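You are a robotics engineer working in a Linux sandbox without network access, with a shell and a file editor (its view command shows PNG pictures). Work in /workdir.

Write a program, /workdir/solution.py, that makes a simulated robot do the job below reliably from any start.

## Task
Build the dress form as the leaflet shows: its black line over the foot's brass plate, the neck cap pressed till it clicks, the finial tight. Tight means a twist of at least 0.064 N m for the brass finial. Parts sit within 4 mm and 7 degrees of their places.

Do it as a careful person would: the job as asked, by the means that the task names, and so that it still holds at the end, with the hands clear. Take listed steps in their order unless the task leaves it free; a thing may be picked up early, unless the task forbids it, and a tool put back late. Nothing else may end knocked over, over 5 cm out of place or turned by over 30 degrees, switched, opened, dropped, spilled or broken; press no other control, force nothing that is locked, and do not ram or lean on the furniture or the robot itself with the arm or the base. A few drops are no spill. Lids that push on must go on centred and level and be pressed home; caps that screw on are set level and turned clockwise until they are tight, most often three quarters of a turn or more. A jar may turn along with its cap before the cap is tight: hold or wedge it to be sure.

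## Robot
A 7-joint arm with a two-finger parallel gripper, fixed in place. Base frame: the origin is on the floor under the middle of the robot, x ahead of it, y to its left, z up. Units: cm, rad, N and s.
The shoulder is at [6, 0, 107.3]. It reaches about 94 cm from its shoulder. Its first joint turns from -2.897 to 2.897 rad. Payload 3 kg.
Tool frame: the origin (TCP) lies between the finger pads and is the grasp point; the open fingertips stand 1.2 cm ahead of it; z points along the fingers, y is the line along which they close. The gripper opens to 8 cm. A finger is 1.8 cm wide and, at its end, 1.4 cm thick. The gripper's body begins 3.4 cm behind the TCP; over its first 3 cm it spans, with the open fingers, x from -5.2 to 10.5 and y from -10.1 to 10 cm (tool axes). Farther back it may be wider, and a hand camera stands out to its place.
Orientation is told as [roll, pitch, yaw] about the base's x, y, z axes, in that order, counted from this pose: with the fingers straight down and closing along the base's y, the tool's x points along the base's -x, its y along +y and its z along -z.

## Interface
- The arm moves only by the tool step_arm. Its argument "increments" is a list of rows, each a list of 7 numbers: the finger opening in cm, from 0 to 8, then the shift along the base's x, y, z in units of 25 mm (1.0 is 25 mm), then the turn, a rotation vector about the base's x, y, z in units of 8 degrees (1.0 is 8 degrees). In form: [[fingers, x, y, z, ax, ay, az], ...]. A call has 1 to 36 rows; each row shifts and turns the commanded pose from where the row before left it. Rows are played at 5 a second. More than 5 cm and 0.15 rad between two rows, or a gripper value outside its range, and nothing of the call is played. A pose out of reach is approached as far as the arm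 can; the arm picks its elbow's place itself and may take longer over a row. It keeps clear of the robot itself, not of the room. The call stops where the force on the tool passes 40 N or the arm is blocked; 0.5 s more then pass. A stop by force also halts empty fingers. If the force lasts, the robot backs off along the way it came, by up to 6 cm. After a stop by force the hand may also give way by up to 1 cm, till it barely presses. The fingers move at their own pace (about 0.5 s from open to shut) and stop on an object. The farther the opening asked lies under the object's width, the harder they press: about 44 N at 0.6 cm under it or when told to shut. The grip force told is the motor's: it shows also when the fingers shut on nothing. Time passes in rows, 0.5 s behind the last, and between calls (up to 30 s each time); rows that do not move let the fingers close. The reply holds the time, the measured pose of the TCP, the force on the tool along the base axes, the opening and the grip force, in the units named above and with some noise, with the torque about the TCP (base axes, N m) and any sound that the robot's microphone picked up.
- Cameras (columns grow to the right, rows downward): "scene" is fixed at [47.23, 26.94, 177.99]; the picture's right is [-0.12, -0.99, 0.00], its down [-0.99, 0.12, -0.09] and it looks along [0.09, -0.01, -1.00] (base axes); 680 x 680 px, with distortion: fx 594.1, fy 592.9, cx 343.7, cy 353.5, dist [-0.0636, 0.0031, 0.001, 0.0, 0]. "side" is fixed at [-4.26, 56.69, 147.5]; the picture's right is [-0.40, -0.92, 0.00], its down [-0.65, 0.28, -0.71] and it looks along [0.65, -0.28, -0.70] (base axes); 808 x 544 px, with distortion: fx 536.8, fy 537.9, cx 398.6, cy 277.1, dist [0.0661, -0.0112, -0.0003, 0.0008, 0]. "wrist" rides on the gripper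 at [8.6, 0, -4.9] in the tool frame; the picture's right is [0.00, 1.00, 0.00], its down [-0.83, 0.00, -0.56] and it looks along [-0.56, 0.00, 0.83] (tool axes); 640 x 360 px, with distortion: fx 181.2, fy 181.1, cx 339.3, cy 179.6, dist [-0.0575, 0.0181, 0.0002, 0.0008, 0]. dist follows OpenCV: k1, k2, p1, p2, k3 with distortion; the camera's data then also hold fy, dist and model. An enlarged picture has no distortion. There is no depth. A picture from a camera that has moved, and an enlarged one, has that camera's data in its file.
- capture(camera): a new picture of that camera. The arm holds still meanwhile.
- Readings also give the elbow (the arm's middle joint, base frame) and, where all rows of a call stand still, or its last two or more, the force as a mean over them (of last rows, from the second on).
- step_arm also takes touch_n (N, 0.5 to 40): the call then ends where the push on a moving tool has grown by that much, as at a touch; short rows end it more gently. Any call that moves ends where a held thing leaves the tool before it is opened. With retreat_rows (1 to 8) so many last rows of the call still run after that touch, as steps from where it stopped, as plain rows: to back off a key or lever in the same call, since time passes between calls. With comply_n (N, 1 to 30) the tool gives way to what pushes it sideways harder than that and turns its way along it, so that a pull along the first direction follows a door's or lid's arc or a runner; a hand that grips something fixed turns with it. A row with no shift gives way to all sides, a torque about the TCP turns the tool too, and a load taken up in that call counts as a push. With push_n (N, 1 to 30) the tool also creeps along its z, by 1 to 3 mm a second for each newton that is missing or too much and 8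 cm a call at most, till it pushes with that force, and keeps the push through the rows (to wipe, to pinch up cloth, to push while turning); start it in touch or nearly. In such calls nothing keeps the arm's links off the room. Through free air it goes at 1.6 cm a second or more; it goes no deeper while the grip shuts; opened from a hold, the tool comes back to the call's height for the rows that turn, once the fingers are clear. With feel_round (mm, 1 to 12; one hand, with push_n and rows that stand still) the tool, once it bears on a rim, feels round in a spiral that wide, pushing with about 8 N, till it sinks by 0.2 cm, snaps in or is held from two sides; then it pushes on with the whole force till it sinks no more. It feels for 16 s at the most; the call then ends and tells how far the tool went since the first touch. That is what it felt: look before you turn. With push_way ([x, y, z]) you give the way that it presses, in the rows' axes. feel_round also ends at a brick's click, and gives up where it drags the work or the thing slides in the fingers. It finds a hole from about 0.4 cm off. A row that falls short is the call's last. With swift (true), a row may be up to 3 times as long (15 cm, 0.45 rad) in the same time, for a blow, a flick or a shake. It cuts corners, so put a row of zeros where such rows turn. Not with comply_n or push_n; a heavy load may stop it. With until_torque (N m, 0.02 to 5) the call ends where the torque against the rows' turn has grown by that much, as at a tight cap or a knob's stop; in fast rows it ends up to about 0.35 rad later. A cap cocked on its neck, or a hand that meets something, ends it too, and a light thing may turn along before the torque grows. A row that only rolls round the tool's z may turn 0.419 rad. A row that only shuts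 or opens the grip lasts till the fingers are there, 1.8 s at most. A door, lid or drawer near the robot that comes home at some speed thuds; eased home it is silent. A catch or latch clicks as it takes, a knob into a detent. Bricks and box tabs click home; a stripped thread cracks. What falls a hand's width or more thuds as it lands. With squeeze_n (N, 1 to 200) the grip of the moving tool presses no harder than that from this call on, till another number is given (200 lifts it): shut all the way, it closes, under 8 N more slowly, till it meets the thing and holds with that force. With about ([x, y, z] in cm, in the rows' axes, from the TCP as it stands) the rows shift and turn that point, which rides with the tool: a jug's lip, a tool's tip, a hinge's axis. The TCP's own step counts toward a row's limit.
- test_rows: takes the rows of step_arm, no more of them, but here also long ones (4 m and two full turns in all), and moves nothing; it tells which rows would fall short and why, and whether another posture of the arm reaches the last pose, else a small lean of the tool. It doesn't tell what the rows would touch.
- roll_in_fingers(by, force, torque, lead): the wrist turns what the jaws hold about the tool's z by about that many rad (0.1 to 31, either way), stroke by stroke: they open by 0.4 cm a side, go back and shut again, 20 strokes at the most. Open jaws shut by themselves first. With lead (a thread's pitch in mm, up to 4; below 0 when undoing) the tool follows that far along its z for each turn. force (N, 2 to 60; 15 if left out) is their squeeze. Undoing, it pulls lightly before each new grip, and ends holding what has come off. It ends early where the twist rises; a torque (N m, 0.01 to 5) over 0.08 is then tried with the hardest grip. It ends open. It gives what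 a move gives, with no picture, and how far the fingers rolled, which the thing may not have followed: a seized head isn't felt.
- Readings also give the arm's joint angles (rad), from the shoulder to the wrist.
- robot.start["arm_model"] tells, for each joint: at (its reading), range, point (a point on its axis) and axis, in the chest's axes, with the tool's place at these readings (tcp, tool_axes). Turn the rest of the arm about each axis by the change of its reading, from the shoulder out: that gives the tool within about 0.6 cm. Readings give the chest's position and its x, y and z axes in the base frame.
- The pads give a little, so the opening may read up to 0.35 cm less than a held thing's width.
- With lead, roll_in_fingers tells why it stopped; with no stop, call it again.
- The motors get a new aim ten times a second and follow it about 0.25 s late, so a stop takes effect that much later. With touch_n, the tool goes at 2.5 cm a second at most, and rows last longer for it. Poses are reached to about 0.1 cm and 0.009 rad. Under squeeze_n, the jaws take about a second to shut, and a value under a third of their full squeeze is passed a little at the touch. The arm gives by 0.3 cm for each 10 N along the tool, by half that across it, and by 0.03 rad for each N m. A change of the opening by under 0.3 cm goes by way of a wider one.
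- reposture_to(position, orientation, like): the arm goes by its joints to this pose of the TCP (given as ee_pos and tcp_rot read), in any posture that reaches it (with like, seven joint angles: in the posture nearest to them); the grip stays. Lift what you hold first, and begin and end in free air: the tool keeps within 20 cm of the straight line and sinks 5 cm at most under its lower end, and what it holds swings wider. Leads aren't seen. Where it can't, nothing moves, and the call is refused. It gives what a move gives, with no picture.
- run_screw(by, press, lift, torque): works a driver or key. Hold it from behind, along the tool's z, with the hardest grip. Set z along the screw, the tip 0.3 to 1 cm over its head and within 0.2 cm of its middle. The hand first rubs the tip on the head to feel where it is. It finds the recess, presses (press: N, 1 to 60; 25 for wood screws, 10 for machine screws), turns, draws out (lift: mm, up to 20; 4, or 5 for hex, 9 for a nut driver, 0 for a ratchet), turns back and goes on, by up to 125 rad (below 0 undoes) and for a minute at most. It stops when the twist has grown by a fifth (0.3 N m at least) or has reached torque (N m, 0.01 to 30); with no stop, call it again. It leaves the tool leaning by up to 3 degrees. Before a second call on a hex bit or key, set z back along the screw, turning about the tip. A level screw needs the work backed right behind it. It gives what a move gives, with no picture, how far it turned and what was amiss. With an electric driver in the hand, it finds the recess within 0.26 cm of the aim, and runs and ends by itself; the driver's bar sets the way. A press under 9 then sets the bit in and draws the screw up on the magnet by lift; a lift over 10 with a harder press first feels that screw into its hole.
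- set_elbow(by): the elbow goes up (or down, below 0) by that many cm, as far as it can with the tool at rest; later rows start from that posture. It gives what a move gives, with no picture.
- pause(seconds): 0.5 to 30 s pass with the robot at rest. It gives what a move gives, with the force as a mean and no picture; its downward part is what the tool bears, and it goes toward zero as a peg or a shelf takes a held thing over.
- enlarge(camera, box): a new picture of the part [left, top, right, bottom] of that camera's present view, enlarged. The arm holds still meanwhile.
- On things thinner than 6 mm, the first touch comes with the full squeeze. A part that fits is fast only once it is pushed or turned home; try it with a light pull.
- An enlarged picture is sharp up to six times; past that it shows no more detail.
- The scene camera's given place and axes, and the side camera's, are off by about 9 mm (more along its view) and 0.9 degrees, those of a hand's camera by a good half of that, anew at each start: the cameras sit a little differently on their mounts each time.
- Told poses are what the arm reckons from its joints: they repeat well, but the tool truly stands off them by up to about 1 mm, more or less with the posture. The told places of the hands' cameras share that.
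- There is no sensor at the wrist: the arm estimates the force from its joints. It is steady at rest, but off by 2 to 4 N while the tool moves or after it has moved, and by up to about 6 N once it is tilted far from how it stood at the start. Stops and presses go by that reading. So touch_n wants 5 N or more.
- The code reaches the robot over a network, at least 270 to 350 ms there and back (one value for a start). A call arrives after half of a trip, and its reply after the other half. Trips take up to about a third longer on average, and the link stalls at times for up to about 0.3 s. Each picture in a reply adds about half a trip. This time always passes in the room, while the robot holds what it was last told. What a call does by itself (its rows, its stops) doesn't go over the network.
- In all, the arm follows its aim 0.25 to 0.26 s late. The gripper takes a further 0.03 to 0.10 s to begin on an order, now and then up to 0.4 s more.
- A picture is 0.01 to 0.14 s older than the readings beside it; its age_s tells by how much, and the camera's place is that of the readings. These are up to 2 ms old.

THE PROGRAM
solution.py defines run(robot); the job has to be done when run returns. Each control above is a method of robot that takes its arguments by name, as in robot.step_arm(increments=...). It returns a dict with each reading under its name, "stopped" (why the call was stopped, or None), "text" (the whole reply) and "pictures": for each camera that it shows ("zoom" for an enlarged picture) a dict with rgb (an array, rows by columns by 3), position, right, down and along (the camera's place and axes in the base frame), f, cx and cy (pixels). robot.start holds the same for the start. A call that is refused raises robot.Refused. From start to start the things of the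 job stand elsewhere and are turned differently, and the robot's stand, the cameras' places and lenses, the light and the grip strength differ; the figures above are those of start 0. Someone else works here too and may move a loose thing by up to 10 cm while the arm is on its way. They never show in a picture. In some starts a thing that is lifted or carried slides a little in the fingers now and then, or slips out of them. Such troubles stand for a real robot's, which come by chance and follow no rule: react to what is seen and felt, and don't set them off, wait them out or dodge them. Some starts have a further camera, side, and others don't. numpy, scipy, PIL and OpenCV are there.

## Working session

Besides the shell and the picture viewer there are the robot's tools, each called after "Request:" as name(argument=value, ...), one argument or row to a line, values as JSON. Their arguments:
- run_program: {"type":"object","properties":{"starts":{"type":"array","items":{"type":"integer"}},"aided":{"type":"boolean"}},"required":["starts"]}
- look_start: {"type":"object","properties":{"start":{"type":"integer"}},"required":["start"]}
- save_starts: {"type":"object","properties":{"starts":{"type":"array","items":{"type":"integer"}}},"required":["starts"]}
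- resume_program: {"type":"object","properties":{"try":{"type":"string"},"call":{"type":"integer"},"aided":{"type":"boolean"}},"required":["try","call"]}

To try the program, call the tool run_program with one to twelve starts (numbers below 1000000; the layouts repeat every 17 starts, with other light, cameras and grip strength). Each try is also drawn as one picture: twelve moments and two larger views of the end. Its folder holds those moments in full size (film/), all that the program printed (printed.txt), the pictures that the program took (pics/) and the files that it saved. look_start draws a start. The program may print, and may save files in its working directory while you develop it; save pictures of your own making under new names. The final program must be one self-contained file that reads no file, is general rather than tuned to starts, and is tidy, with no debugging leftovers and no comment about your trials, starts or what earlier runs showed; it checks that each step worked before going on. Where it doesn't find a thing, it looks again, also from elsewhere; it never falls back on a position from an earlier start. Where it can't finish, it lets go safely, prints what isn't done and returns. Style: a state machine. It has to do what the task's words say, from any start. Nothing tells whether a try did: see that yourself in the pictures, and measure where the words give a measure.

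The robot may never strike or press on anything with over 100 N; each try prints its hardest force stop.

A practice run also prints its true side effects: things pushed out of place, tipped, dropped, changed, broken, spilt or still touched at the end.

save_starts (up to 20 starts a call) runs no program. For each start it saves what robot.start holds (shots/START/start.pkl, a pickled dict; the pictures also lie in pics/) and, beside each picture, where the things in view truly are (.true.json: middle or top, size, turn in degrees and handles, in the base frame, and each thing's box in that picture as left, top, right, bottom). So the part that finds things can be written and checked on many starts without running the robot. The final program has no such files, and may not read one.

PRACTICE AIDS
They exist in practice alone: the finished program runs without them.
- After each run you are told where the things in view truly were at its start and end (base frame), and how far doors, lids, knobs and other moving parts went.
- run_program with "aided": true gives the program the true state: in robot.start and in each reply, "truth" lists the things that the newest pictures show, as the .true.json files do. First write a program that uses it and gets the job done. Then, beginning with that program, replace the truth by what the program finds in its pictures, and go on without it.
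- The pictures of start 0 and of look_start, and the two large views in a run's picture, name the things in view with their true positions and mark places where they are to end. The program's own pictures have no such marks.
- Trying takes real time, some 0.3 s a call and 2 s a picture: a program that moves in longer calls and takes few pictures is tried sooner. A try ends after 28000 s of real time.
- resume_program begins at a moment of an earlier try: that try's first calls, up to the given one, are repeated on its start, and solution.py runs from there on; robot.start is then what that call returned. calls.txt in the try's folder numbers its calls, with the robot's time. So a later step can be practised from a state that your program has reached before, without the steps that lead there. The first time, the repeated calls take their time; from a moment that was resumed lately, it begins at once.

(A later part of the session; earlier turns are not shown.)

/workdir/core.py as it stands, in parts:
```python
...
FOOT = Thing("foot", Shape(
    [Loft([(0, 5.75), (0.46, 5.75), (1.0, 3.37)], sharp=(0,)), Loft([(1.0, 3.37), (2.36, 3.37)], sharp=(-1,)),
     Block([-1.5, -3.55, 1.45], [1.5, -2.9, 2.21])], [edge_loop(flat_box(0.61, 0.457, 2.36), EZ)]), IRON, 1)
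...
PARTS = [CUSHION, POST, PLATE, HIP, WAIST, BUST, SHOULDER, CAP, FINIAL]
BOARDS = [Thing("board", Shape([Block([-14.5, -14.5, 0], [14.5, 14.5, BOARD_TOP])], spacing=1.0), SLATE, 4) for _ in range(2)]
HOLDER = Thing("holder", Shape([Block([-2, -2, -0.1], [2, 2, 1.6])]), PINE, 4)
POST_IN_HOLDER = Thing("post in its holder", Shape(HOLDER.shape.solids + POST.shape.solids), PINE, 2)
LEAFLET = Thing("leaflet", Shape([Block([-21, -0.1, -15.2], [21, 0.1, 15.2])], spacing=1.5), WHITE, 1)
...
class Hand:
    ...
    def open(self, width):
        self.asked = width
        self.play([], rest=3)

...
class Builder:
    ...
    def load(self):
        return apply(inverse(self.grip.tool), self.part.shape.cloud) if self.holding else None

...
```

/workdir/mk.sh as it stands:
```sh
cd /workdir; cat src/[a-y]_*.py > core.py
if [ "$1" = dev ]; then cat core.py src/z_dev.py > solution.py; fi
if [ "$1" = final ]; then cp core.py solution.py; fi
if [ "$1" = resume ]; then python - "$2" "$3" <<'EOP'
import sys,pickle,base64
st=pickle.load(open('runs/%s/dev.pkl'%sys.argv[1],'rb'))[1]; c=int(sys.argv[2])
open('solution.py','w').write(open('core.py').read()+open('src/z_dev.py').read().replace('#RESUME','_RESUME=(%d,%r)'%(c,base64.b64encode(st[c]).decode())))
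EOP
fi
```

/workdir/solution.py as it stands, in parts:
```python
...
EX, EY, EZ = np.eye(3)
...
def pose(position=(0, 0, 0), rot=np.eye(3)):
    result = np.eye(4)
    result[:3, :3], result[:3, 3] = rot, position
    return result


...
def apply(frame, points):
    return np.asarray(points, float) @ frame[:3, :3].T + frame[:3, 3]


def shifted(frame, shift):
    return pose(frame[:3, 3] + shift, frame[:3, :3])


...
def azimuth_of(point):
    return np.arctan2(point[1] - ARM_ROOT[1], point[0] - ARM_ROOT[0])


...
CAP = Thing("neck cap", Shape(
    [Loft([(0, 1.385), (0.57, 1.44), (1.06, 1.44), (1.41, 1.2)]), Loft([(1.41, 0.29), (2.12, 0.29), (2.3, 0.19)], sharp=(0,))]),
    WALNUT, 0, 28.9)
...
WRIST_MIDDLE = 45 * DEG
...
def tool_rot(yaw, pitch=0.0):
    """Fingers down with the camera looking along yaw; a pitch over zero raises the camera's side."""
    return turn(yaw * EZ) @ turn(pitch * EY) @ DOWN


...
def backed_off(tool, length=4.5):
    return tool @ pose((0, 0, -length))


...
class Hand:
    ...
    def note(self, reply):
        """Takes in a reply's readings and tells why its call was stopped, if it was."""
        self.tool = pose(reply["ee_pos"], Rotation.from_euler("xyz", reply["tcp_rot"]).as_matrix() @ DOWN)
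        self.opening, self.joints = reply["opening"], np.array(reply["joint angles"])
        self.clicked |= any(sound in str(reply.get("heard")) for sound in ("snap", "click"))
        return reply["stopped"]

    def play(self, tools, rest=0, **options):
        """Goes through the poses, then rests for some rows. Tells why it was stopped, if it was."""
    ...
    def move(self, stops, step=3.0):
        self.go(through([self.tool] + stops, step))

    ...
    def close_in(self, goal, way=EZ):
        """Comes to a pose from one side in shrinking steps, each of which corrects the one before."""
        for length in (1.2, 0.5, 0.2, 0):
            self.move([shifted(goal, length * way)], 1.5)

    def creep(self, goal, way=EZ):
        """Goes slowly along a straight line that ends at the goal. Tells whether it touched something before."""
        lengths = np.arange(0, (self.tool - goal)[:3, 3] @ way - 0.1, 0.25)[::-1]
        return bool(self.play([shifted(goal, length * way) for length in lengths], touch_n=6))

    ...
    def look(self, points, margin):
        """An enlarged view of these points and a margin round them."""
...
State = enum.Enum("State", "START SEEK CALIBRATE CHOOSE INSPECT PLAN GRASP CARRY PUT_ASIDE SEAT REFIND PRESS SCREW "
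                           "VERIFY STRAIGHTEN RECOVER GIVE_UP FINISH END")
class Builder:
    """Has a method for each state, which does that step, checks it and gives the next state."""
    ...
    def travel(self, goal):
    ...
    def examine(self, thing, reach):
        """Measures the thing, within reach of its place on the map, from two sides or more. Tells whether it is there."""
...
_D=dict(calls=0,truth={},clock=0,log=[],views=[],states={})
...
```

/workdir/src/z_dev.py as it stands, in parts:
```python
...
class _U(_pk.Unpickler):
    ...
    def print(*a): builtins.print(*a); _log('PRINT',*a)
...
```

```bash
cd /workdir && grep -H "push_n" runs/018*/log.txt | cut -c1-200; echo; awk '/CARRY pin cushion/{f=1} f' runs/018_start122/log.txt | cut -c1-200 | grep -v -E "creep|touch_n|CHOOSE" | head -90
```

```text
runs/018_start121/log.txt:     #112 step_arm {'push_n': 10} [49.66, 27.75, 83.92] F [0.1, 1.1, 8.3] open 0.84 
runs/018_start121/log.txt:     #324 step_arm {'push_n': 24} [49.89, 27.79, 104.01] F [0.1, 0.8, 22.6] open 2.74 heard: snap
runs/018_start123/log.txt:     #90 step_arm {'push_n': 10} [30.44, 53.01, 83.94] F [-2.9, -1.4, 10.2] open 0.86 
runs/018_start123/log.txt:     #292 step_arm {'push_n': 24} [30.73, 53.33, 103.84] F [0.1, -0.7, 23.7] open 2.81 
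runs/018_start123/log.txt:     #293 step_arm {'push_n': 30} [30.79, 53.41, 103.26] F [0.1, -0.4, 30.7] open 2.81 
runs/018_start123/log.txt:     #307 step_arm {'push_n': 24} [30.66, 53.18, 102.99] F [0.8, -0.6, 19.5] open 2.77 
runs/018_start123/log.txt:     #308 step_arm {'push_n': 30} [30.74, 53.26, 102.36] F [-0.5, -0.7, 29.3] open 2.59 
runs/018_start127/log.txt:     #138 step_arm {'push_n': 10} [41.34, 40.76, 84.99] F [-0.6, -0.6, 1.0] open 0.8 
runs/018_start127/log.txt:     #139 step_arm {'push_n': 10, 'feel_round': 4} [41.29, 40.73, 83.84] F [-0.7, 0.3, 9.6] open 0.8 the tool went since the first touch: [-0.06, -0.06, -0.07]
runs/018_start127/log.txt:     #345 step_arm {'push_n': 24} [41.36, 41.14, 103.99] F [0.4, 0.5, 23.9] open 2.8 heard: snap
runs/018_start132/log.txt:     #112 step_arm {'push_n': 10} [39.88, 22.47, 83.98] F [-0.1, -1.8, 7.6] open 0.86 
runs/018_start132/log.txt:     #317 step_arm {'push_n': 24} [40.04, 22.64, 103.48] F [-1.7, -0.6, 19.2] open 2.77 heard: snap
runs/018_start134/log.txt:     #301 step_arm {'push_n': 24} [45.47, 36.75, 104.19] F [0.4, 0.0, 24.4] open 2.74 
runs/018_start134/log.txt:     #302 step_arm {'push_n': 30} [45.5, 36.73, 104.12] F [-0.1, -0.2, 29.4] open 2.74 
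runs/018_start134/log.txt:     #317 step_arm {'push_n': 24} [45.45, 36.78, 104.18] F [0.9, -0.6, 23.9] open 2.74 
runs/018_start134/log.txt:     #318 step_arm {'push_n': 30} [45.49, 36.75, 104.13] F [1.1, -0.3, 30.3] open 2.74 

== #47 t=114 real 194 CARRY pin cushion staging j3 0.06 dq 0.07 
   in_hand 0.82 shift [ 0.06  0.02 -0.06] turn [-0.36  0.78  0.03] err [-0.03  0.04  0.04] yaw 0.0 tilt 0.4/0
== #52 t=124 real 213 PUT_ASIDE pin cushion staging j3 -0.01 dq 0.01 
   in_hand 0.78 shift [-0.03  0.01  0.02] turn [ 0.03 -0.04  0.03] err [0.01 0.07 0.01] yaw 0.0 tilt 0.1/0
== #57 t=132 real 226 INSPECT neck cap staging j3 -0.01 dq 0.01 
   recognise neck cap 0.84 [0.84] moved [0.34 0.13 0.15] err [0.05 0.07 0.06] yaw 0.0 tilt 27.2/26 cpu 0.1
   recognise neck cap 0.84 [0.89 0.8 ] moved [-0.03  0.03  0.06] err [0.04 0.1  0.12] yaw 0.0 tilt 26.5/26 cpu 0.2
== #62 t=142 real 239 PLAN neck cap staging j3 0.02 dq 0.01 
== #62 t=142 real 242 GRASP neck cap staging j3 0.02 dq 0.01 grip pitch -12 cost 1.0
   fit grasp neck cap [0.85] moved [-0.04  0.01  0.  ] 0.1 err [-0.01  0.11  0.12] yaw 0.0 tilt 26.6/26
     #69 step_arm {'squeeze_n': 40} [56.77, 10.89, 76.04] F [0.5, 1.3, 0.0] open 2.75 
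== #70 t=161 real 264 CARRY neck cap staging j3 -0.15 dq 0.12 
   in_hand 0.86 shift [0.02 0.02 0.04] turn [ 0.3   0.09 -0.41] err [-0.    0.12 -0.01] yaw 0.0 tilt 26.5/26
== #75 t=170 real 283 PUT_ASIDE neck cap staging j3 0.10 dq 0.10 
   in_hand 0.85 shift [ 0.01 -0.   -0.  ] turn [ 0.01 -0.5  -0.02] err [-0.03  0.09  0.04] yaw 0.0 tilt 0.4/0
== #80 t=178 real 298 INSPECT pin cushion  j3 0.09 dq 0.09 
   recognise pin cushion 0.89 [0.89] moved [ 0.06 -0.01  0.06] err [0.12 0.1  0.11] yaw 0.0 tilt 0.1/0 cpu 0.1
   recognise pin cushion 0.88 [0.89 0.88] moved [-0.07 -0.02 -0.06] err [0.06 0.08 0.05] yaw 0.0 tilt 0.4/0 cpu 0.2
== #86 t=192 real 316 PLAN pin cushion  j3 -0.01 dq 0.01 
== #86 t=192 real 317 GRASP pin cushion  j3 -0.01 dq 0.01 grip pitch 0 cost 0.0
   fit grasp pin cushion [0.86] moved [ 0.02 -0.02  0.04] 0.0 err [0.07 0.07 0.09] yaw 0.0 tilt 0.0/0
     #94 step_arm {'squeeze_n': 12} [68.21, -6.62, 76.24] F [1.1, 0.8, -0.7] open 5.68 
== #95 t=213 real 342 CARRY pin cushion  j3 -0.14 dq 0.17 
   in_hand 0.81 shift [ 0.07  0.03 -0.04] turn [ 0.03  0.68 -0.  ] err [0.04 0.09 0.02] yaw 0.0 tilt 0.3/0
     #97 step_arm {} [57.09, 21.91, 84.82] F [0.8, 0.6, -0.5] open 3.3 heard: thud | stopped in row 15: the held thing left the tool; the commanded pose is now the measured one
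PRINT pin cushion, carry: the arm was stopped: stopped in row 15: the held thing left the tool; the commanded pose is now the measured one
== #97 t=218 real 352 RECOVER pin cushion  j3 0.07 dq 0.07 
== #98 t=220 real 354 CARRY pin cushion  j3 0.08 dq 0.08 
PRINT pin cushion, carry: it has left the fingers
== #98 t=220 real 354 RECOVER pin cushion  j3 0.08 dq 0.08 
== #100 t=223 real 357 SEEK pin cushion  j3 0.09 dq 0.09 
   located pin cushion [62.32 16.25 74.31] tilt 8 err [ 0.23  2.22 -0.48] yaw 0.0 tilt 7.6/0
== #114 t=236 real 394 INSPECT pin cushion  j3 -0.08 dq 0.10 
   recognise pin cushion 0.88 [0.88] moved [-0.15  0.32  0.56] err [0.06 0.12 0.09] yaw 0.0 tilt 0.7/0 cpu 0.1
   recognise pin cushion 0.86 [0.86 0.86] moved [ 0.04 -0.04 -0.02] err [0.08 0.09 0.07] yaw 0.0 tilt 0.2/0 cpu 0.2
== #123 t=262 real 420 PLAN pin cushion  j3 0.01 dq 0.01 
== #123 t=262 real 420 GRASP pin cushion  j3 0.01 dq 0.01 grip pitch -0 cost 0.0
   fit grasp pin cushion [0.88] moved [-0.02  0.03  0.  ] -0.0 err [0.07 0.12 0.07] yaw 0.0 tilt 0.2/0
     #130 step_arm {'squeeze_n': 12} [62.03, 14.15, 76.26] F [0.4, 0.3, -0.1] open 5.58 
== #131 t=279 real 440 CARRY pin cushion  j3 -0.02 dq 0.03 
   in_hand 0.76 shift [0.01 0.03 0.03] turn [ 0.16  0.83 -0.01] err [ 0.    0.06 -0.03] yaw 0.0 tilt 0.5/0
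== #134 t=285 real 451 SEAT pin cushion  j3 0.01 dq 0.01 
   in_hand 0.80 shift [-0.01  0.    0.  ] turn [ 0.12  0.05 -0.01] err [-0.    0.07  0.04] yaw 0.0 tilt 0.0/0
   fit seat foot [0.86] moved [ 0.   -0.05  0.  ] -0.1 err [0.08 0.07 0.04] yaw 0.7 tilt 0.1/0
== #144 t=297 real 471 INSPECT pin cushion  j3 0.01 dq 0.01 
   recognise pin cushion 0.86 [0.86] moved [-0.1  -0.05  0.12] err [-0.08  0.04  0.17] yaw 0.0 tilt 1.6/0 cpu 0.1
   recognise pin cushion 0.83 [0.85 0.81] moved [ 0.12  0.04 -0.11] err [0.01 0.08 0.07] yaw 0.0 tilt 0.1/0 cpu 0.2
== #149 t=305 real 482 INSPECT post  j3 -0.02 dq 0.01 
   recognise post 0.72 [0.72] moved [-0.02 -0.38  0.19] err [ 0.06  0.07 -0.04] yaw -3.1 tilt 0.6/0 cpu 0.2
   recognise post 0.77 [0.83 0.71] moved [-0.01  0.01  0.09] err [0.   0.11 0.05] yaw -1.1 tilt 0.1/0 cpu 0.3
== #153 t=313 real 492 PLAN post  j3 0.19 dq 0.19 
== #153 t=313 real 492 GRASP post  j3 0.19 dq 0.19 grip pitch 0 cost 0.0
   fit grasp post [0.74] moved [ 0.   -0.    0.01] -0.3 err [0.02 0.1  0.05] yaw -1.4 tilt 0.2/0
     #159 step_arm {'squeeze_n': 40} [40.06, 34.5, 84.06] F [0.9, 1.4, 0.3] open 0.84 
== #160 t=329 real 513 CARRY post  j3 -0.00 dq 0.00 
   in_hand 0.70 shift [0.04 0.02 0.3 ] turn [-0.1   0.35  0.  ] err [-0.01  0.16  0.04] yaw -0.5 tilt 0.2/0
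     #162 step_arm {} [48.65, 27.18, 92.41] F [1.4, 0.9, -1.0] open 0.0 heard: thud | stopped in row 14: the held thing left the tool; the commanded pose is now the measured one
PRINT post, carry: the arm was stopped: stopped in row 14: the held thing left the tool; the commanded pose is now the measured one
== #162 t=333 real 522 RECOVER post  j3 -0.13 dq 0.13 
== #164 t=337 real 526 SEEK post  j3 -0.12 dq 0.12 
   located post [55.68 42.97 75.24] tilt 90 err [0.42 2.5  0.35] yaw -68.4 tilt 89.7/90
== #178 t=350 real 577 INSPECT post  j3 -0.07 dq 0.09 
   recognise post 0.72 [0.72] moved [-0.08  0.   -0.37] err [ 0.07  0.04 -0.03] yaw -71.5 tilt 89.9/90 cpu 3.1
   recognise post 0.74 [0.79 0.69] moved [-0.11 -0.02  0.12] err [-0.04  0.03  0.1 ] yaw -66.6 tilt 89.7/90 cpu 5.5
== #186 t=396 real 624 PLAN post  j3 0.04 dq 0.02 
== #186 t=396 real 624 INSPECT neck cap staging j3 0.04 dq 0.02 
   recognise neck cap 0.87 [0.87] moved [-0.01  0.05 -0.01] err [-0.    0.12  0.1 ] yaw 0.0 tilt 0.4/0 cpu 0.1
   recognise neck cap 0.89 [0.93 0.86] moved [-0.01 -0.03  0.03] err [-0.01  0.09  0.13] yaw 0.0 tilt 0.3/0 cpu 0.2
== #191 t=410 real 639 PLAN neck cap staging j3 0.06 dq 0.05 
== #191 t=410 real 643 GRASP neck cap staging j3 0.06 dq 0.05 grip pitch 12 cost 1.0
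   fit grasp neck cap [0.92] moved [-0.01  0.01  0.01] 0.0 err [-0.02  0.1   0.14] yaw 0.0 tilt 0.4/0
     #197 step_arm {'squeeze_n': 40} [42.66, 47.96, 76.48] F [0.5, 1.7, -0.9] open 2.76 
== #198 t=429 real 664 CARRY neck cap staging j3 0.06 dq 0.13 
   in_hand 0.90 shift [-0.06  0.01  0.01] turn [-0.69  1.   -0.85] err [-0.04  0.06  0.04] yaw 0.0 tilt 0.8/2
== #204 t=444 real 693 PUT_ASIDE neck cap staging j3 -0.22 dq 0.22 
   in_hand 0.90 shift [-0.01  0.01  0.01] turn [-0.3   0.33 -0.38] err [ 0.05  0.06 -0.  ] yaw 0.0 tilt 0.8/1
== #209 t=453 real 707 INSPECT post  j3 -0.21 dq 0.21 
   recognise post 0.74 [0.74] moved [ 0.13  0.04 -0.16] err [ 0.08  0.07 -0.07] yaw -71.4 tilt 89.8/90 cpu 2.9
   recognise post 0.75 [0.8  0.71] moved [-0.13 -0.03  0.14] err [-0.03  0.05  0.06] yaw -66.4 tilt 89.9/90 cpu 5.4
== #215 t=468 real 731 PLAN post  j3 0.04 dq 0.03 
== #215 t=468 real 731 INSPECT waist section staging j3 0.04 dq 0.03 
   recognise waist section 0.87 [0.87] moved [-0.03 -0.28  0.08] err [0.06 0.11 0.05] yaw 0.5 tilt 0.3/0 cpu 0.2
   rightway 1.71 err [0.06 0.11 0.05] yaw 0.5 tilt 0.3/0
   recognise waist section 0.82 [0.79 0.85] moved [-0.02 -0.03  0.01] err [0.05 0.09 0.06] yaw 0.6 tilt 0.2/0 cpu 0.3
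   rightway 1.74 err [0.05 0.09 0.06] yaw 0.6 tilt 0.2/0
== #219 t=482 real 747 PLAN waist section staging j3 0.22 dq 0.23 
== #219 t=482 real 747 GRASP waist section staging j3 0.22 dq 0.23 grip pitch 0 cost 0.0
   fit grasp waist section [0.8] moved [ 0.01  0.04 -0.01] 0.2 err [0.05 0.13 0.05] yaw 0.8 tilt 0.3/0
     #226 step_arm {'squeeze_n': 40} [29.32, 40.17, 80.84] F [1.1, 1.1, 0.0] open 1.54 
== #227 t=501 real 768 CARRY waist section staging j3 0.21 dq 0.23 
```

```bash
cd /workdir && grep -A12 -m1 "CARRY neck cap" runs/018_start125/log.txt | cut -c1-200; echo ...; awk '/SEAT waist/{f=1} f' runs/018_start125/log.txt | cut -c1-200 | grep -v -E "creep|touch_n|CHOOSE" | head -60; echo; grep -B3 -A6 "no clear way" runs/018_start127/log.txt | cut -c1-200;  grep -h -m1 -A12 '"turned post"' shots/7/pics/*scene*.true.json | head -5 | cut -c1-900
```

```text
== #78 t=176 real 269 CARRY neck cap staging j3 0.00 dq 0.04 
   in_hand 0.88 shift [ 0.01 -0.03 -0.02] turn [-0.19  1.18 -0.5 ] err [-0.05 -0.05  0.01] yaw 0.0 tilt 0.7/1
     #80 step_arm {} [81.83, 7.46, 84.55] F [-3.4, -0.8, 1.0] open 0.0 heard: thud | stopped in row 14: the held thing left the tool; the commanded pose is now the measured one
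PRINT neck cap, carry: the arm was stopped: stopped in row 14: the held thing left the tool; the commanded pose is now the measured one
== #80 t=180 real 280 RECOVER neck cap staging j3 -0.06 dq 0.06 
== #82 t=183 real 283 CHOOSE neck cap staging j3 -0.05 dq 0.05 
== #82 t=183 real 283 SEEK neck cap staging j3 -0.05 dq 0.05 
   located neck cap [85.67 11.06 76.22] tilt 140 err [ 0.39  0.7  -0.46] yaw 0.0 tilt 140.2/138
   located waist section [42.28 53.52 74.95] tilt 0 err [-0.97  0.73  0.12] yaw -0.7 tilt 0.4/0
== #95 t=195 real 326 INSPECT neck cap staging j3 -0.00 dq 0.01 
   recognise neck cap 0.88 [0.88] moved [-0.11 -0.22  0.35] err [ 0.02 -0.08 -0.09] yaw 0.0 tilt 138.3/138 cpu 0.9
   recognise neck cap 0.86 [0.86 0.87] moved [-0.05  0.09  0.1 ] err [-0.03  0.01  0.01] yaw 0.0 tilt 138.2/138 cpu 1.4
== #103 t=228 real 361 PLAN neck cap staging j3 0.01 dq 0.01 
...
== #259 t=519 real 823 SEAT waist section  j3 -0.03 dq 0.03 
   in_hand 0.68 shift [-0.04 -0.01  0.02] turn [ 0.27 -0.24  0.24] err [-0.02  0.   -0.1 ] yaw -0.4 tilt 0.2/0
   fit seat hip section [0.72] moved [-0.01  0.01 -0.  ] 0.1 err [-0.05  0.04 -0.08] yaw 0.0 tilt 0.2/0
== #269 t=533 real 853 INSPECT waist section  j3 -0.02 dq 0.02 
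   recognise waist section 0.87 [0.87] moved [-2.06  1.91 -7.7 ] err [ -0.37   0.59 -13.54] yaw 81.0 tilt 140.7/0 cpu 2.7
   rightway 0.91 err [ -0.37   0.59 -13.54] yaw 81.0 tilt 140.7/0
   recognise waist section 0.47 [0.23 0.7 ] moved [ 2.7  -4.39 -0.04] err [  0.02  -0.58 -13.62] yaw -142.6 tilt 141.7/0 cpu 5.2
   rightway 0.31 err [  0.02  -0.58 -13.62] yaw -142.6 tilt 141.7/0
   recognise waist section 0.36 [0.37 0.08 0.61] moved [ 0.49  2.71 -6.49] err [  1.3    0.13 -14.29] yaw -59.5 tilt 2.7/0 cpu 7.4
PRINT waist section, inspect: it is not where it was thought to be
== #277 t=559 real 900 RECOVER waist section  j3 0.23 dq 0.23 
== #279 t=570 real 909 SEEK waist section  j3 0.23 dq 0.22 
   located waist section
== #292 t=583 real 955 SEEK waist section  j3 -0.12 dq 0.16 
   located waist section
== #303 t=613 real 994 SEEK waist section  j3 0.14 dq 0.14 
PRINT waist section, seek: it found no way there; nothing moved
== #306 t=632 real 1009 RECOVER waist section  j3 -0.39 dq 0.54 
== #308 t=636 real 1013 SEEK waist section  j3 -0.38 dq 0.56 
   located waist section
== #319 t=649 real 1040 SEEK waist section  j3 -0.03 dq 0.03 
   located waist section
== #326 t=660 real 1063 SEEK waist section  j3 -0.20 dq 0.20 
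   located waist section
== #333 t=672 real 1084 SEEK waist section  j3 0.19 dq 0.19 
   located waist section
== #342 t=687 real 1109 SEEK waist section  j3 -0.03 dq 0.03 
   located waist section [12.29 88.32 74.5 ] tilt 1 err [-46.18  51.98 -13.83] yaw 74.6 tilt 0.8/0
== #352 t=706 real 1136 INSPECT waist section  j3 0.03 dq 0.03 
   recognise waist section 0.32 [0.32] moved [ 1.97 -3.68  3.64] err [-46.13  50.9  -13.  ] yaw -123.0 tilt 82.0/0 cpu 1.8
   recognise waist section 0.32 [0.32 0.32] moved [ 1.13 -3.06  3.33] err [-46.56  51.81 -13.9 ] yaw -141.9 tilt 92.5/0 cpu 2.7
PRINT waist section, inspect: it is not where it was thought to be
== #357 t=722 real 1156 RECOVER waist section  j3 0.01 dq 0.00 
== #359 t=729 real 1161 SEEK waist section  j3 0.01 dq 0.00 
   located waist section
== #376 t=752 real 1215 SEEK waist section  j3 0.01 dq 0.02 
   located waist section
== #388 t=784 real 1253 SEEK waist section  j3 0.04 dq 0.04 
PRINT waist section, seek: it found no way there; nothing moved
== #391 t=803 real 1268 RECOVER waist section  j3 -0.40 dq 0.55 
== #393 t=807 real 1271 SEEK waist section  j3 -0.37 dq 0.55 
   located waist section
== #404 t=820 real 1296 SEEK waist section  j3 -0.05 dq 0.05 
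== #404 t=820 real 1296 GIVE_UP waist section  j3 -0.05 dq 0.05 
PRINT Not done: the waist section, the bust section, the shoulder section, the neck cap, the finial, the black line over the brass plate
== #404 t=820 real 1296 FINISH waist section  j3 -0.05 dq 0.05 
TRUE yaws [('foot', 0), ('post', 0), ('oval', 0), ('hip ', 0), ('wais', 0), ('bust', -48), ('shou', -102)]

     #202 step_arm {'touch_n': 6} [41.29, 40.83, 89.86] F [-0.7, -0.9, 2.8] open 2.34 stopped in row 11: the force on the tool changed by as much as was asked; the commanded pose now lies on the row's
   creep from [-0.03  0.01  2.81] to [-0.01  0.03  0.5 ] turn [-0.02 -0.29 -0.02]
== #204 t=423 real 736 INSPECT hip section  j3 0.24 dq 2.55 
PRINT hip section, inspect: no clear way
== #204 t=423 real 738 RECOVER hip section  j3 0.24 dq 2.55 
== #206 t=428 real 743 CHOOSE hip section  j3 0.32 dq 0.64 
== #206 t=428 real 743 INSPECT hip section  j3 0.32 dq 0.64 
   recognise hip section 0.83 [0.83] moved [-0.01  0.01 -0.05] err [ 0.12 -0.08 -0.07] yaw 0.1 tilt 0.3/0 cpu 0.2
   rightway 1.28 err [ 0.12 -0.08 -0.07] yaw 0.1 tilt 0.3/0
   recognise hip section 0.75 [0.72 0.79] moved [-0.    0.   -0.02] err [ 0.11 -0.08 -0.09] yaw 0.2 tilt 0.3/0 cpu 0.3
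{"time_s": 0.0, "things": [{"name": "dress form foot", "centre": [63.1, 30.3, 75.2], "size": [11.6, 11.6, 2.4], "yaw": 158.0, "tilt": 0, "foot_top_z": [74.0, 76.4], "box": [246, 420, 319, 494]}, {"name": "pin cushion", "centre": [37.5, 24.9, 74.9], "size": [5.8, 5.5, 1.9], "yaw": 14.0, "tilt": 0, "foot_top_z": [74.0, 75.9], "box": [424, 407, 455, 441]}, {"name": "turned post", "centre": [47.2, 41.5, 79.6], "size": [1.8, 1.8, 9.4], "yaw": -45.0, "tilt": 0, "foot_top_z": [74.9, 84.3], "box": [378, 524, 393, 538]}, {"name": "oval plate", "centre": [23.8, 49.6, 76.2], "size": [9.2, 6.2, 2.9], "yaw": 28.0, "tilt": 0, "foot_top_z": [74.8, 77.7], "box": [508, 558, 566, 609]}, {"name": "hip section", "centre": [82.7, 17.9, 78.2], "size": [9.3, 6.4, 6.8], "yaw": -3.0, "tilt": 0, "foot_top_z": [74.8, 81.6], "box": [130, 354, 191, 398]}, {"name": "waist section", "centre": [55.8, 43.7, 78.1], "size
```

```bash
cd /workdir && awk '/#103 t/{f=1} f' runs/018_start125/log.txt | cut -c1-200 | grep -E "==|PRINT" | head -8; python - <<'EOF'
import pickle,cv2,numpy as np
from core import *
v,st,qs=pickle.load(open('runs/018_start125/dev.pkl','rb'))
_ALL=[FOOT,*PARTS,HOLDER,LEAFLET,*BOARDS,POST_IN_HOLDER]
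sel=[x for x in v if 269<=x['call']<=273 or 95<=x['call']<=103][:4]
ims=[cv2.resize(cv2.imdecode(x['jpg'],1),(640,360)) for x in sel]
print([(x['call'],cv2.imdecode(x['jpg'],1).shape) for x in sel])
cv2.imwrite('v/a.jpg',np.vstack([np.hstack(ims[:2]),np.hstack(ims[2:4])]))
EOF
```

```text
== #103 t=228 real 361 PLAN neck cap staging j3 0.01 dq 0.01 
== #103 t=228 real 361 CHOOSE neck cap staging j3 0.01 dq 0.01 
== #103 t=228 real 361 INSPECT finial staging j3 0.01 dq 0.01 
== #108 t=239 real 376 PLAN finial staging j3 0.04 dq 0.03 
== #108 t=239 real 377 GRASP finial staging j3 0.04 dq 0.03 grip pitch -0 cost 0.0
== #115 t=253 real 394 CARRY finial staging j3 -0.20 dq 0.21 
== #119 t=259 real 410 PUT_ASIDE finial staging j3 -0.01 dq 0.01 
== #124 t=268 real 426 CHOOSE finial staging j3 0.00 dq 0.00 
[(100, (358, 640, 3)), (103, (358, 640, 3)), (271, (358, 640, 3))]Traceback (most recent call last):
  File "<stdin>", line 8, in <module>
    return _nx.concatenate(arrs, 0, dtype=dtype, casting=casting)
           ~~~~~~~~~~~~~~~^^^^^^^^^^^^^^^^^^^^^^^^^^^^^^^^^^^^^^^
ValueError: all the input array dimensions except for the concatenation axis must match exactly, but along dimension 1, the array at index 0 has size 1280 and the array at index 1 has size 640
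```

View /workdir/v/a.jpg

```text
The path /workdir/v/a.jpg does not exist. Please provide a valid path.
```

```bash
cd /workdir && python - <<'EOF'
import pickle,cv2,numpy as np
v,st,qs=pickle.load(open('runs/018_start125/dev.pkl','rb'))
sel=[x for x in v if 269<=x['call']<=275 or 95<=x['call']<=103][:4]
ims=[cv2.resize(cv2.imdecode(x['jpg'],1),(640,360)) for x in sel]
print([(x['call'],cv2.imdecode(x['jpg'],1).shape) for x in sel])
cv2.imwrite('v/a.jpg',np.vstack([np.hstack(ims[:2]),np.hstack(ims[2:4])]))
EOF
```

```text
[(100, (358, 640, 3)), (103, (358, 640, 3)), (271, (358, 640, 3)), (274, (358, 640, 3))]
```

View /workdir/v/a.jpg

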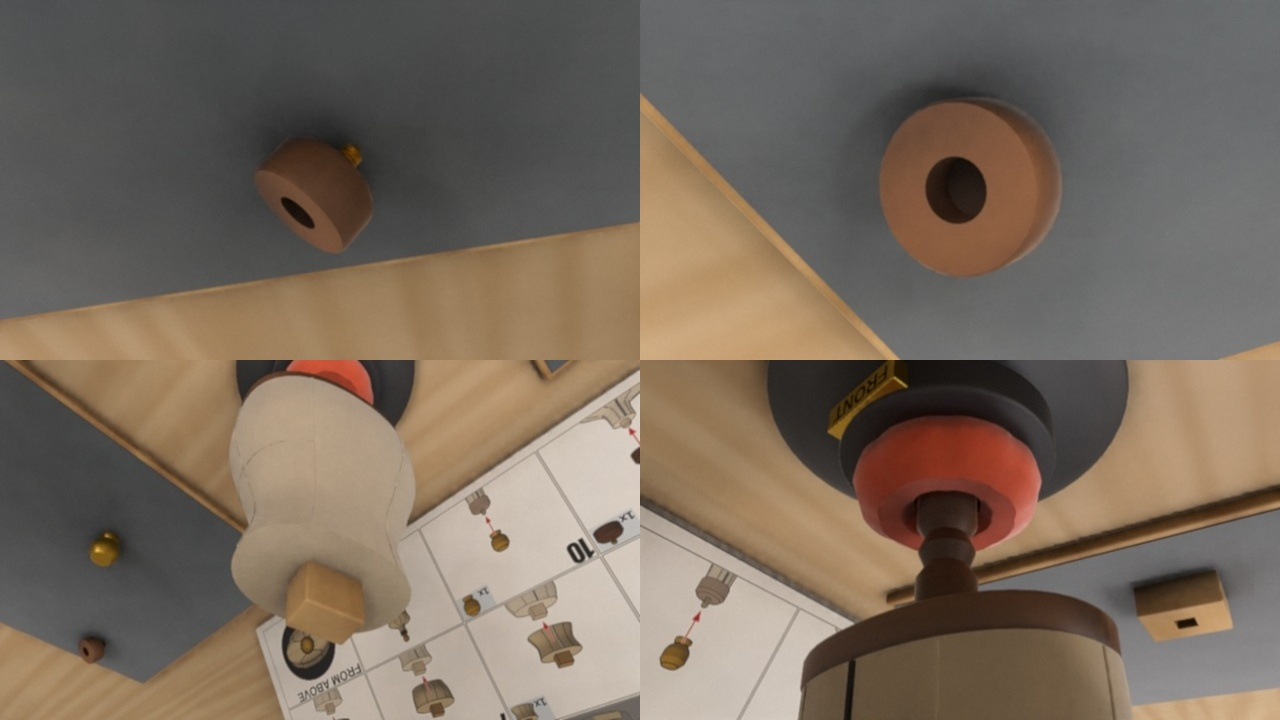

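```bash
cd /workdir && sh mk.sh resume 018_start134 294 && cat >> solution.py <<'EOF'

def _press(self):
    hand=self.hand
    spot = apply(self.map[CAP], (0, 0, 1.41+1.2))
    tool = pose(spot, tool_rot(azimuth_of(spot) + WRIST_MIDDLE))
    hand.asked=1.1
    self.travel(backed_off(tool))
    hand.close_in(shifted(tool,0.4*EZ))
    v=hand.look(apply(self.map[CAP],CAP.shape.cloud),2); cv2.imwrite('p0.png',v.rgb[:,:,::-1])
    hand.creep(shifted(tool,-0.5*EZ))
    print('touch',(hand.tool-tool)[:3,3])
    for f in (12,18,24,30):
        hand.play([],rest=6,push_n=f,push_way=[0,0,-1]); r=_D['reply']
        print(f,(hand.tool-tool)[:3,3],r['contact_force'],r.get('heard'),r['opening'])
        if hand.clicked: break
    v=hand.look(apply(self.map[CAP],CAP.shape.cloud),2); cv2.imwrite('p1.png',v.rgb[:,:,::-1])
    for i in range(8):
        if hand.clicked: break
        r=self.robot.step_arm(increments=[[1.1,0,0,-0.06/2.5,0,0,0],[1.1,0,0,0,0,0,0],[1.1,0,0,0,0,0,0]]); hand.note(r)
        print('step',(hand.tool-tool)[:3,3],r['contact_force'],r.get('heard'),r['stopped'])
    hand.move([backed_off(hand.tool)],1.5)
    self.examine(CAP,1)
    print(self.map[CAP][:3,3])
    return State.END
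Builder.press=_press
EOF
sed -n 292,297p runs/018_start134/calls.txt
```

```text
292 574.9 s step_arm
293 576.6 s reposture_to
294 577.0 s enlarge
295 579.5 s step_arm
296 581.2 s step_arm
297 582.4 s step_arm
```

Request:
resume_program(
  try="018_start134",
  call=294,
  aided=true,
)

```text
start 134: the program ran to its end; ended at 602 s after 17 calls; force stops 0; side effects: none; picture: runs/019_start134/film.png
truly, at the start (base frame, cm): dress form foot middle [45.2, 36.4, 75.2], turned -127.0 degrees; pin cushion middle [37.9, 25.6, 74.9], turned 42.0 degrees; turned post middle [36.9, 51.9, 79.6], turned -47.0 degrees; oval plate middle [16.7, 62.2, 76.2], turned 46.0 degrees; hip section middle [63.0, 2.9, 78.0], turned -114.0 degrees; waist section middle [25.5, 43.9, 78.1], turned -121.0 degrees; bust section middle [70.9, 31.5, 77.9], turned 170.0 degrees; shoulder section middle [30.9, 63.7, 78.1], turned -12.0 degrees; neck cap middle [57.1, 42.0, 75.1], turned 40.0 degrees; brass finial middle [43.0, 21.2, 75.4], turned 177.0 degrees; dress form parts board middle [31.4, 57.8, 75.2], turned -47.0 degrees
truly, at the end (base frame, cm): dress form foot middle [45.2, 36.4, 75.2], turned -127.0 degrees; pin cushion middle [45.3, 36.4, 77.3], turned 124.0 degrees; turned post middle [45.2, 36.5, 79.5], turned -127.0 degrees; oval plate middle [45.2, 36.5, 84.0], turned -129.0 degrees; hip section middle [45.4, 36.4, 86.9], turned -128.0 degrees; waist section middle [45.3, 36.5, 91.6], turned -127.0 degrees; bust section middle [45.0, 36.8, 96.0], turned -127.0 degrees; shoulder section middle [45.2, 36.7, 100.4], turned -127.0 degrees; neck cap middle [45.4, 36.6, 104.2], turned 17.0 degrees; brass finial middle [43.0, 21.2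, 75.4], turned 177.0 degrees
touch [ 0.09 -0.01 -0.02]
12 [ 0.11 -0.   -0.05] [0.3, -0.2, 12.5] None 1.09
[ 45.33  36.6  103.07]
real 39 s, clock 601, calls 311
```

```bash
cd /workdir && grep -H "heard" runs/01[78]*/log.txt | sed -E 's/step_arm.*heard/ heard/' | cut -c1-120; grep -B12 "PRESS neck" runs/018_start134/log.txt | head -14 | cut -c1-260; python -c "
import cv2,numpy as np
cv2.imwrite('v/a.jpg',np.hstack([cv2.imread('runs/019_start134/p%d.png'%i) for i in (0,1)]))"
```

```text
runs/017_start119/log.txt:     #342  heard: snap
runs/017_start120/log.txt:     #387  heard: snap
runs/018_start121/log.txt:     #324  heard: snap
runs/018_start122/log.txt:     #97  heard: thud | stopped in row 15: the held thing left the tool; the commanded pose is
runs/018_start122/log.txt:     #162  heard: thud | stopped in row 14: the held thing left the tool; the commanded pose i
runs/018_start123/log.txt:     #277  heard: snap
runs/018_start125/log.txt:     #80  heard: thud | stopped in row 14: the held thing left the tool; the commanded pose is
runs/018_start127/log.txt:     #345  heard: snap
runs/018_start132/log.txt:     #317  heard: snap
runs/018_start134/log.txt:     #288  heard: snap
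     #275 step_arm {'squeeze_n': 40} [62.95, 18.92, 76.27] F [0.4, -0.3, -0.4] open 2.74 
== #276 t=548 real 855 CARRY neck cap  j3 -0.20 dq 0.23 
   in_hand 0.87 shift [0.05 0.08 0.07] turn [ 0.51 -0.24  0.01] err [ 0.01 -0.04 -0.02] yaw 0.0 tilt 0.6/1
== #279 t=555 real 865 SEAT neck cap  j3 -0.10 dq 0.11 
   in_hand 0.85 shift [-0.01  0.01  0.01] turn [0.24 0.04 0.04] err [-0.   -0.   -0.03] yaw 0.0 tilt 0.5/1
   fit seat shoulder section [0.75] moved [ 0.01 -0.01 -0.  ] 0.3 err [ 0.05 -0.03 -0.01] yaw -0.5 tilt 0.1/0
     #287 step_arm {'touch_n': 6} [45.52, 36.65, 104.39] F [0.8, 0.1, -0.2] open 2.74 stopped in row 6: the force on the tool changed by as much as was asked; the commanded pose now lies on the row's line, as far along as the tool got
   creep from [ 0.01 -0.01  1.46] to [0.1  0.08 0.4 ] turn [ 0.01  0.26 -0.28]
     #288 step_arm {} [45.48, 36.58, 104.4] F [0.7, 0.4, -0.3] open 5.04 heard: snap
== #289 t=569 real 891 INSPECT neck cap  j3 -0.08 dq 0.08 
   recognise neck cap 0.90 [0.9] moved [-0.01 -0.03  0.02] err [-0.    0.01 -0.04] yaw 0.0 tilt 1.1/0 cpu 0.1
   recognise neck cap 0.89 [0.91 0.87] moved [-0.04 -0.03  0.07] err [-0.05 -0.01  0.03] yaw 0.0 tilt 1.1/0 cpu 0.2
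== #294 t=577 real 903 PRESS neck cap  j3 0.02 dq 0.02 
     #300 step_arm {'squeeze_n': 40} [45.36, 36.63, 104.44] F [0.6, 0.2, -1.2] open 2.74 
```

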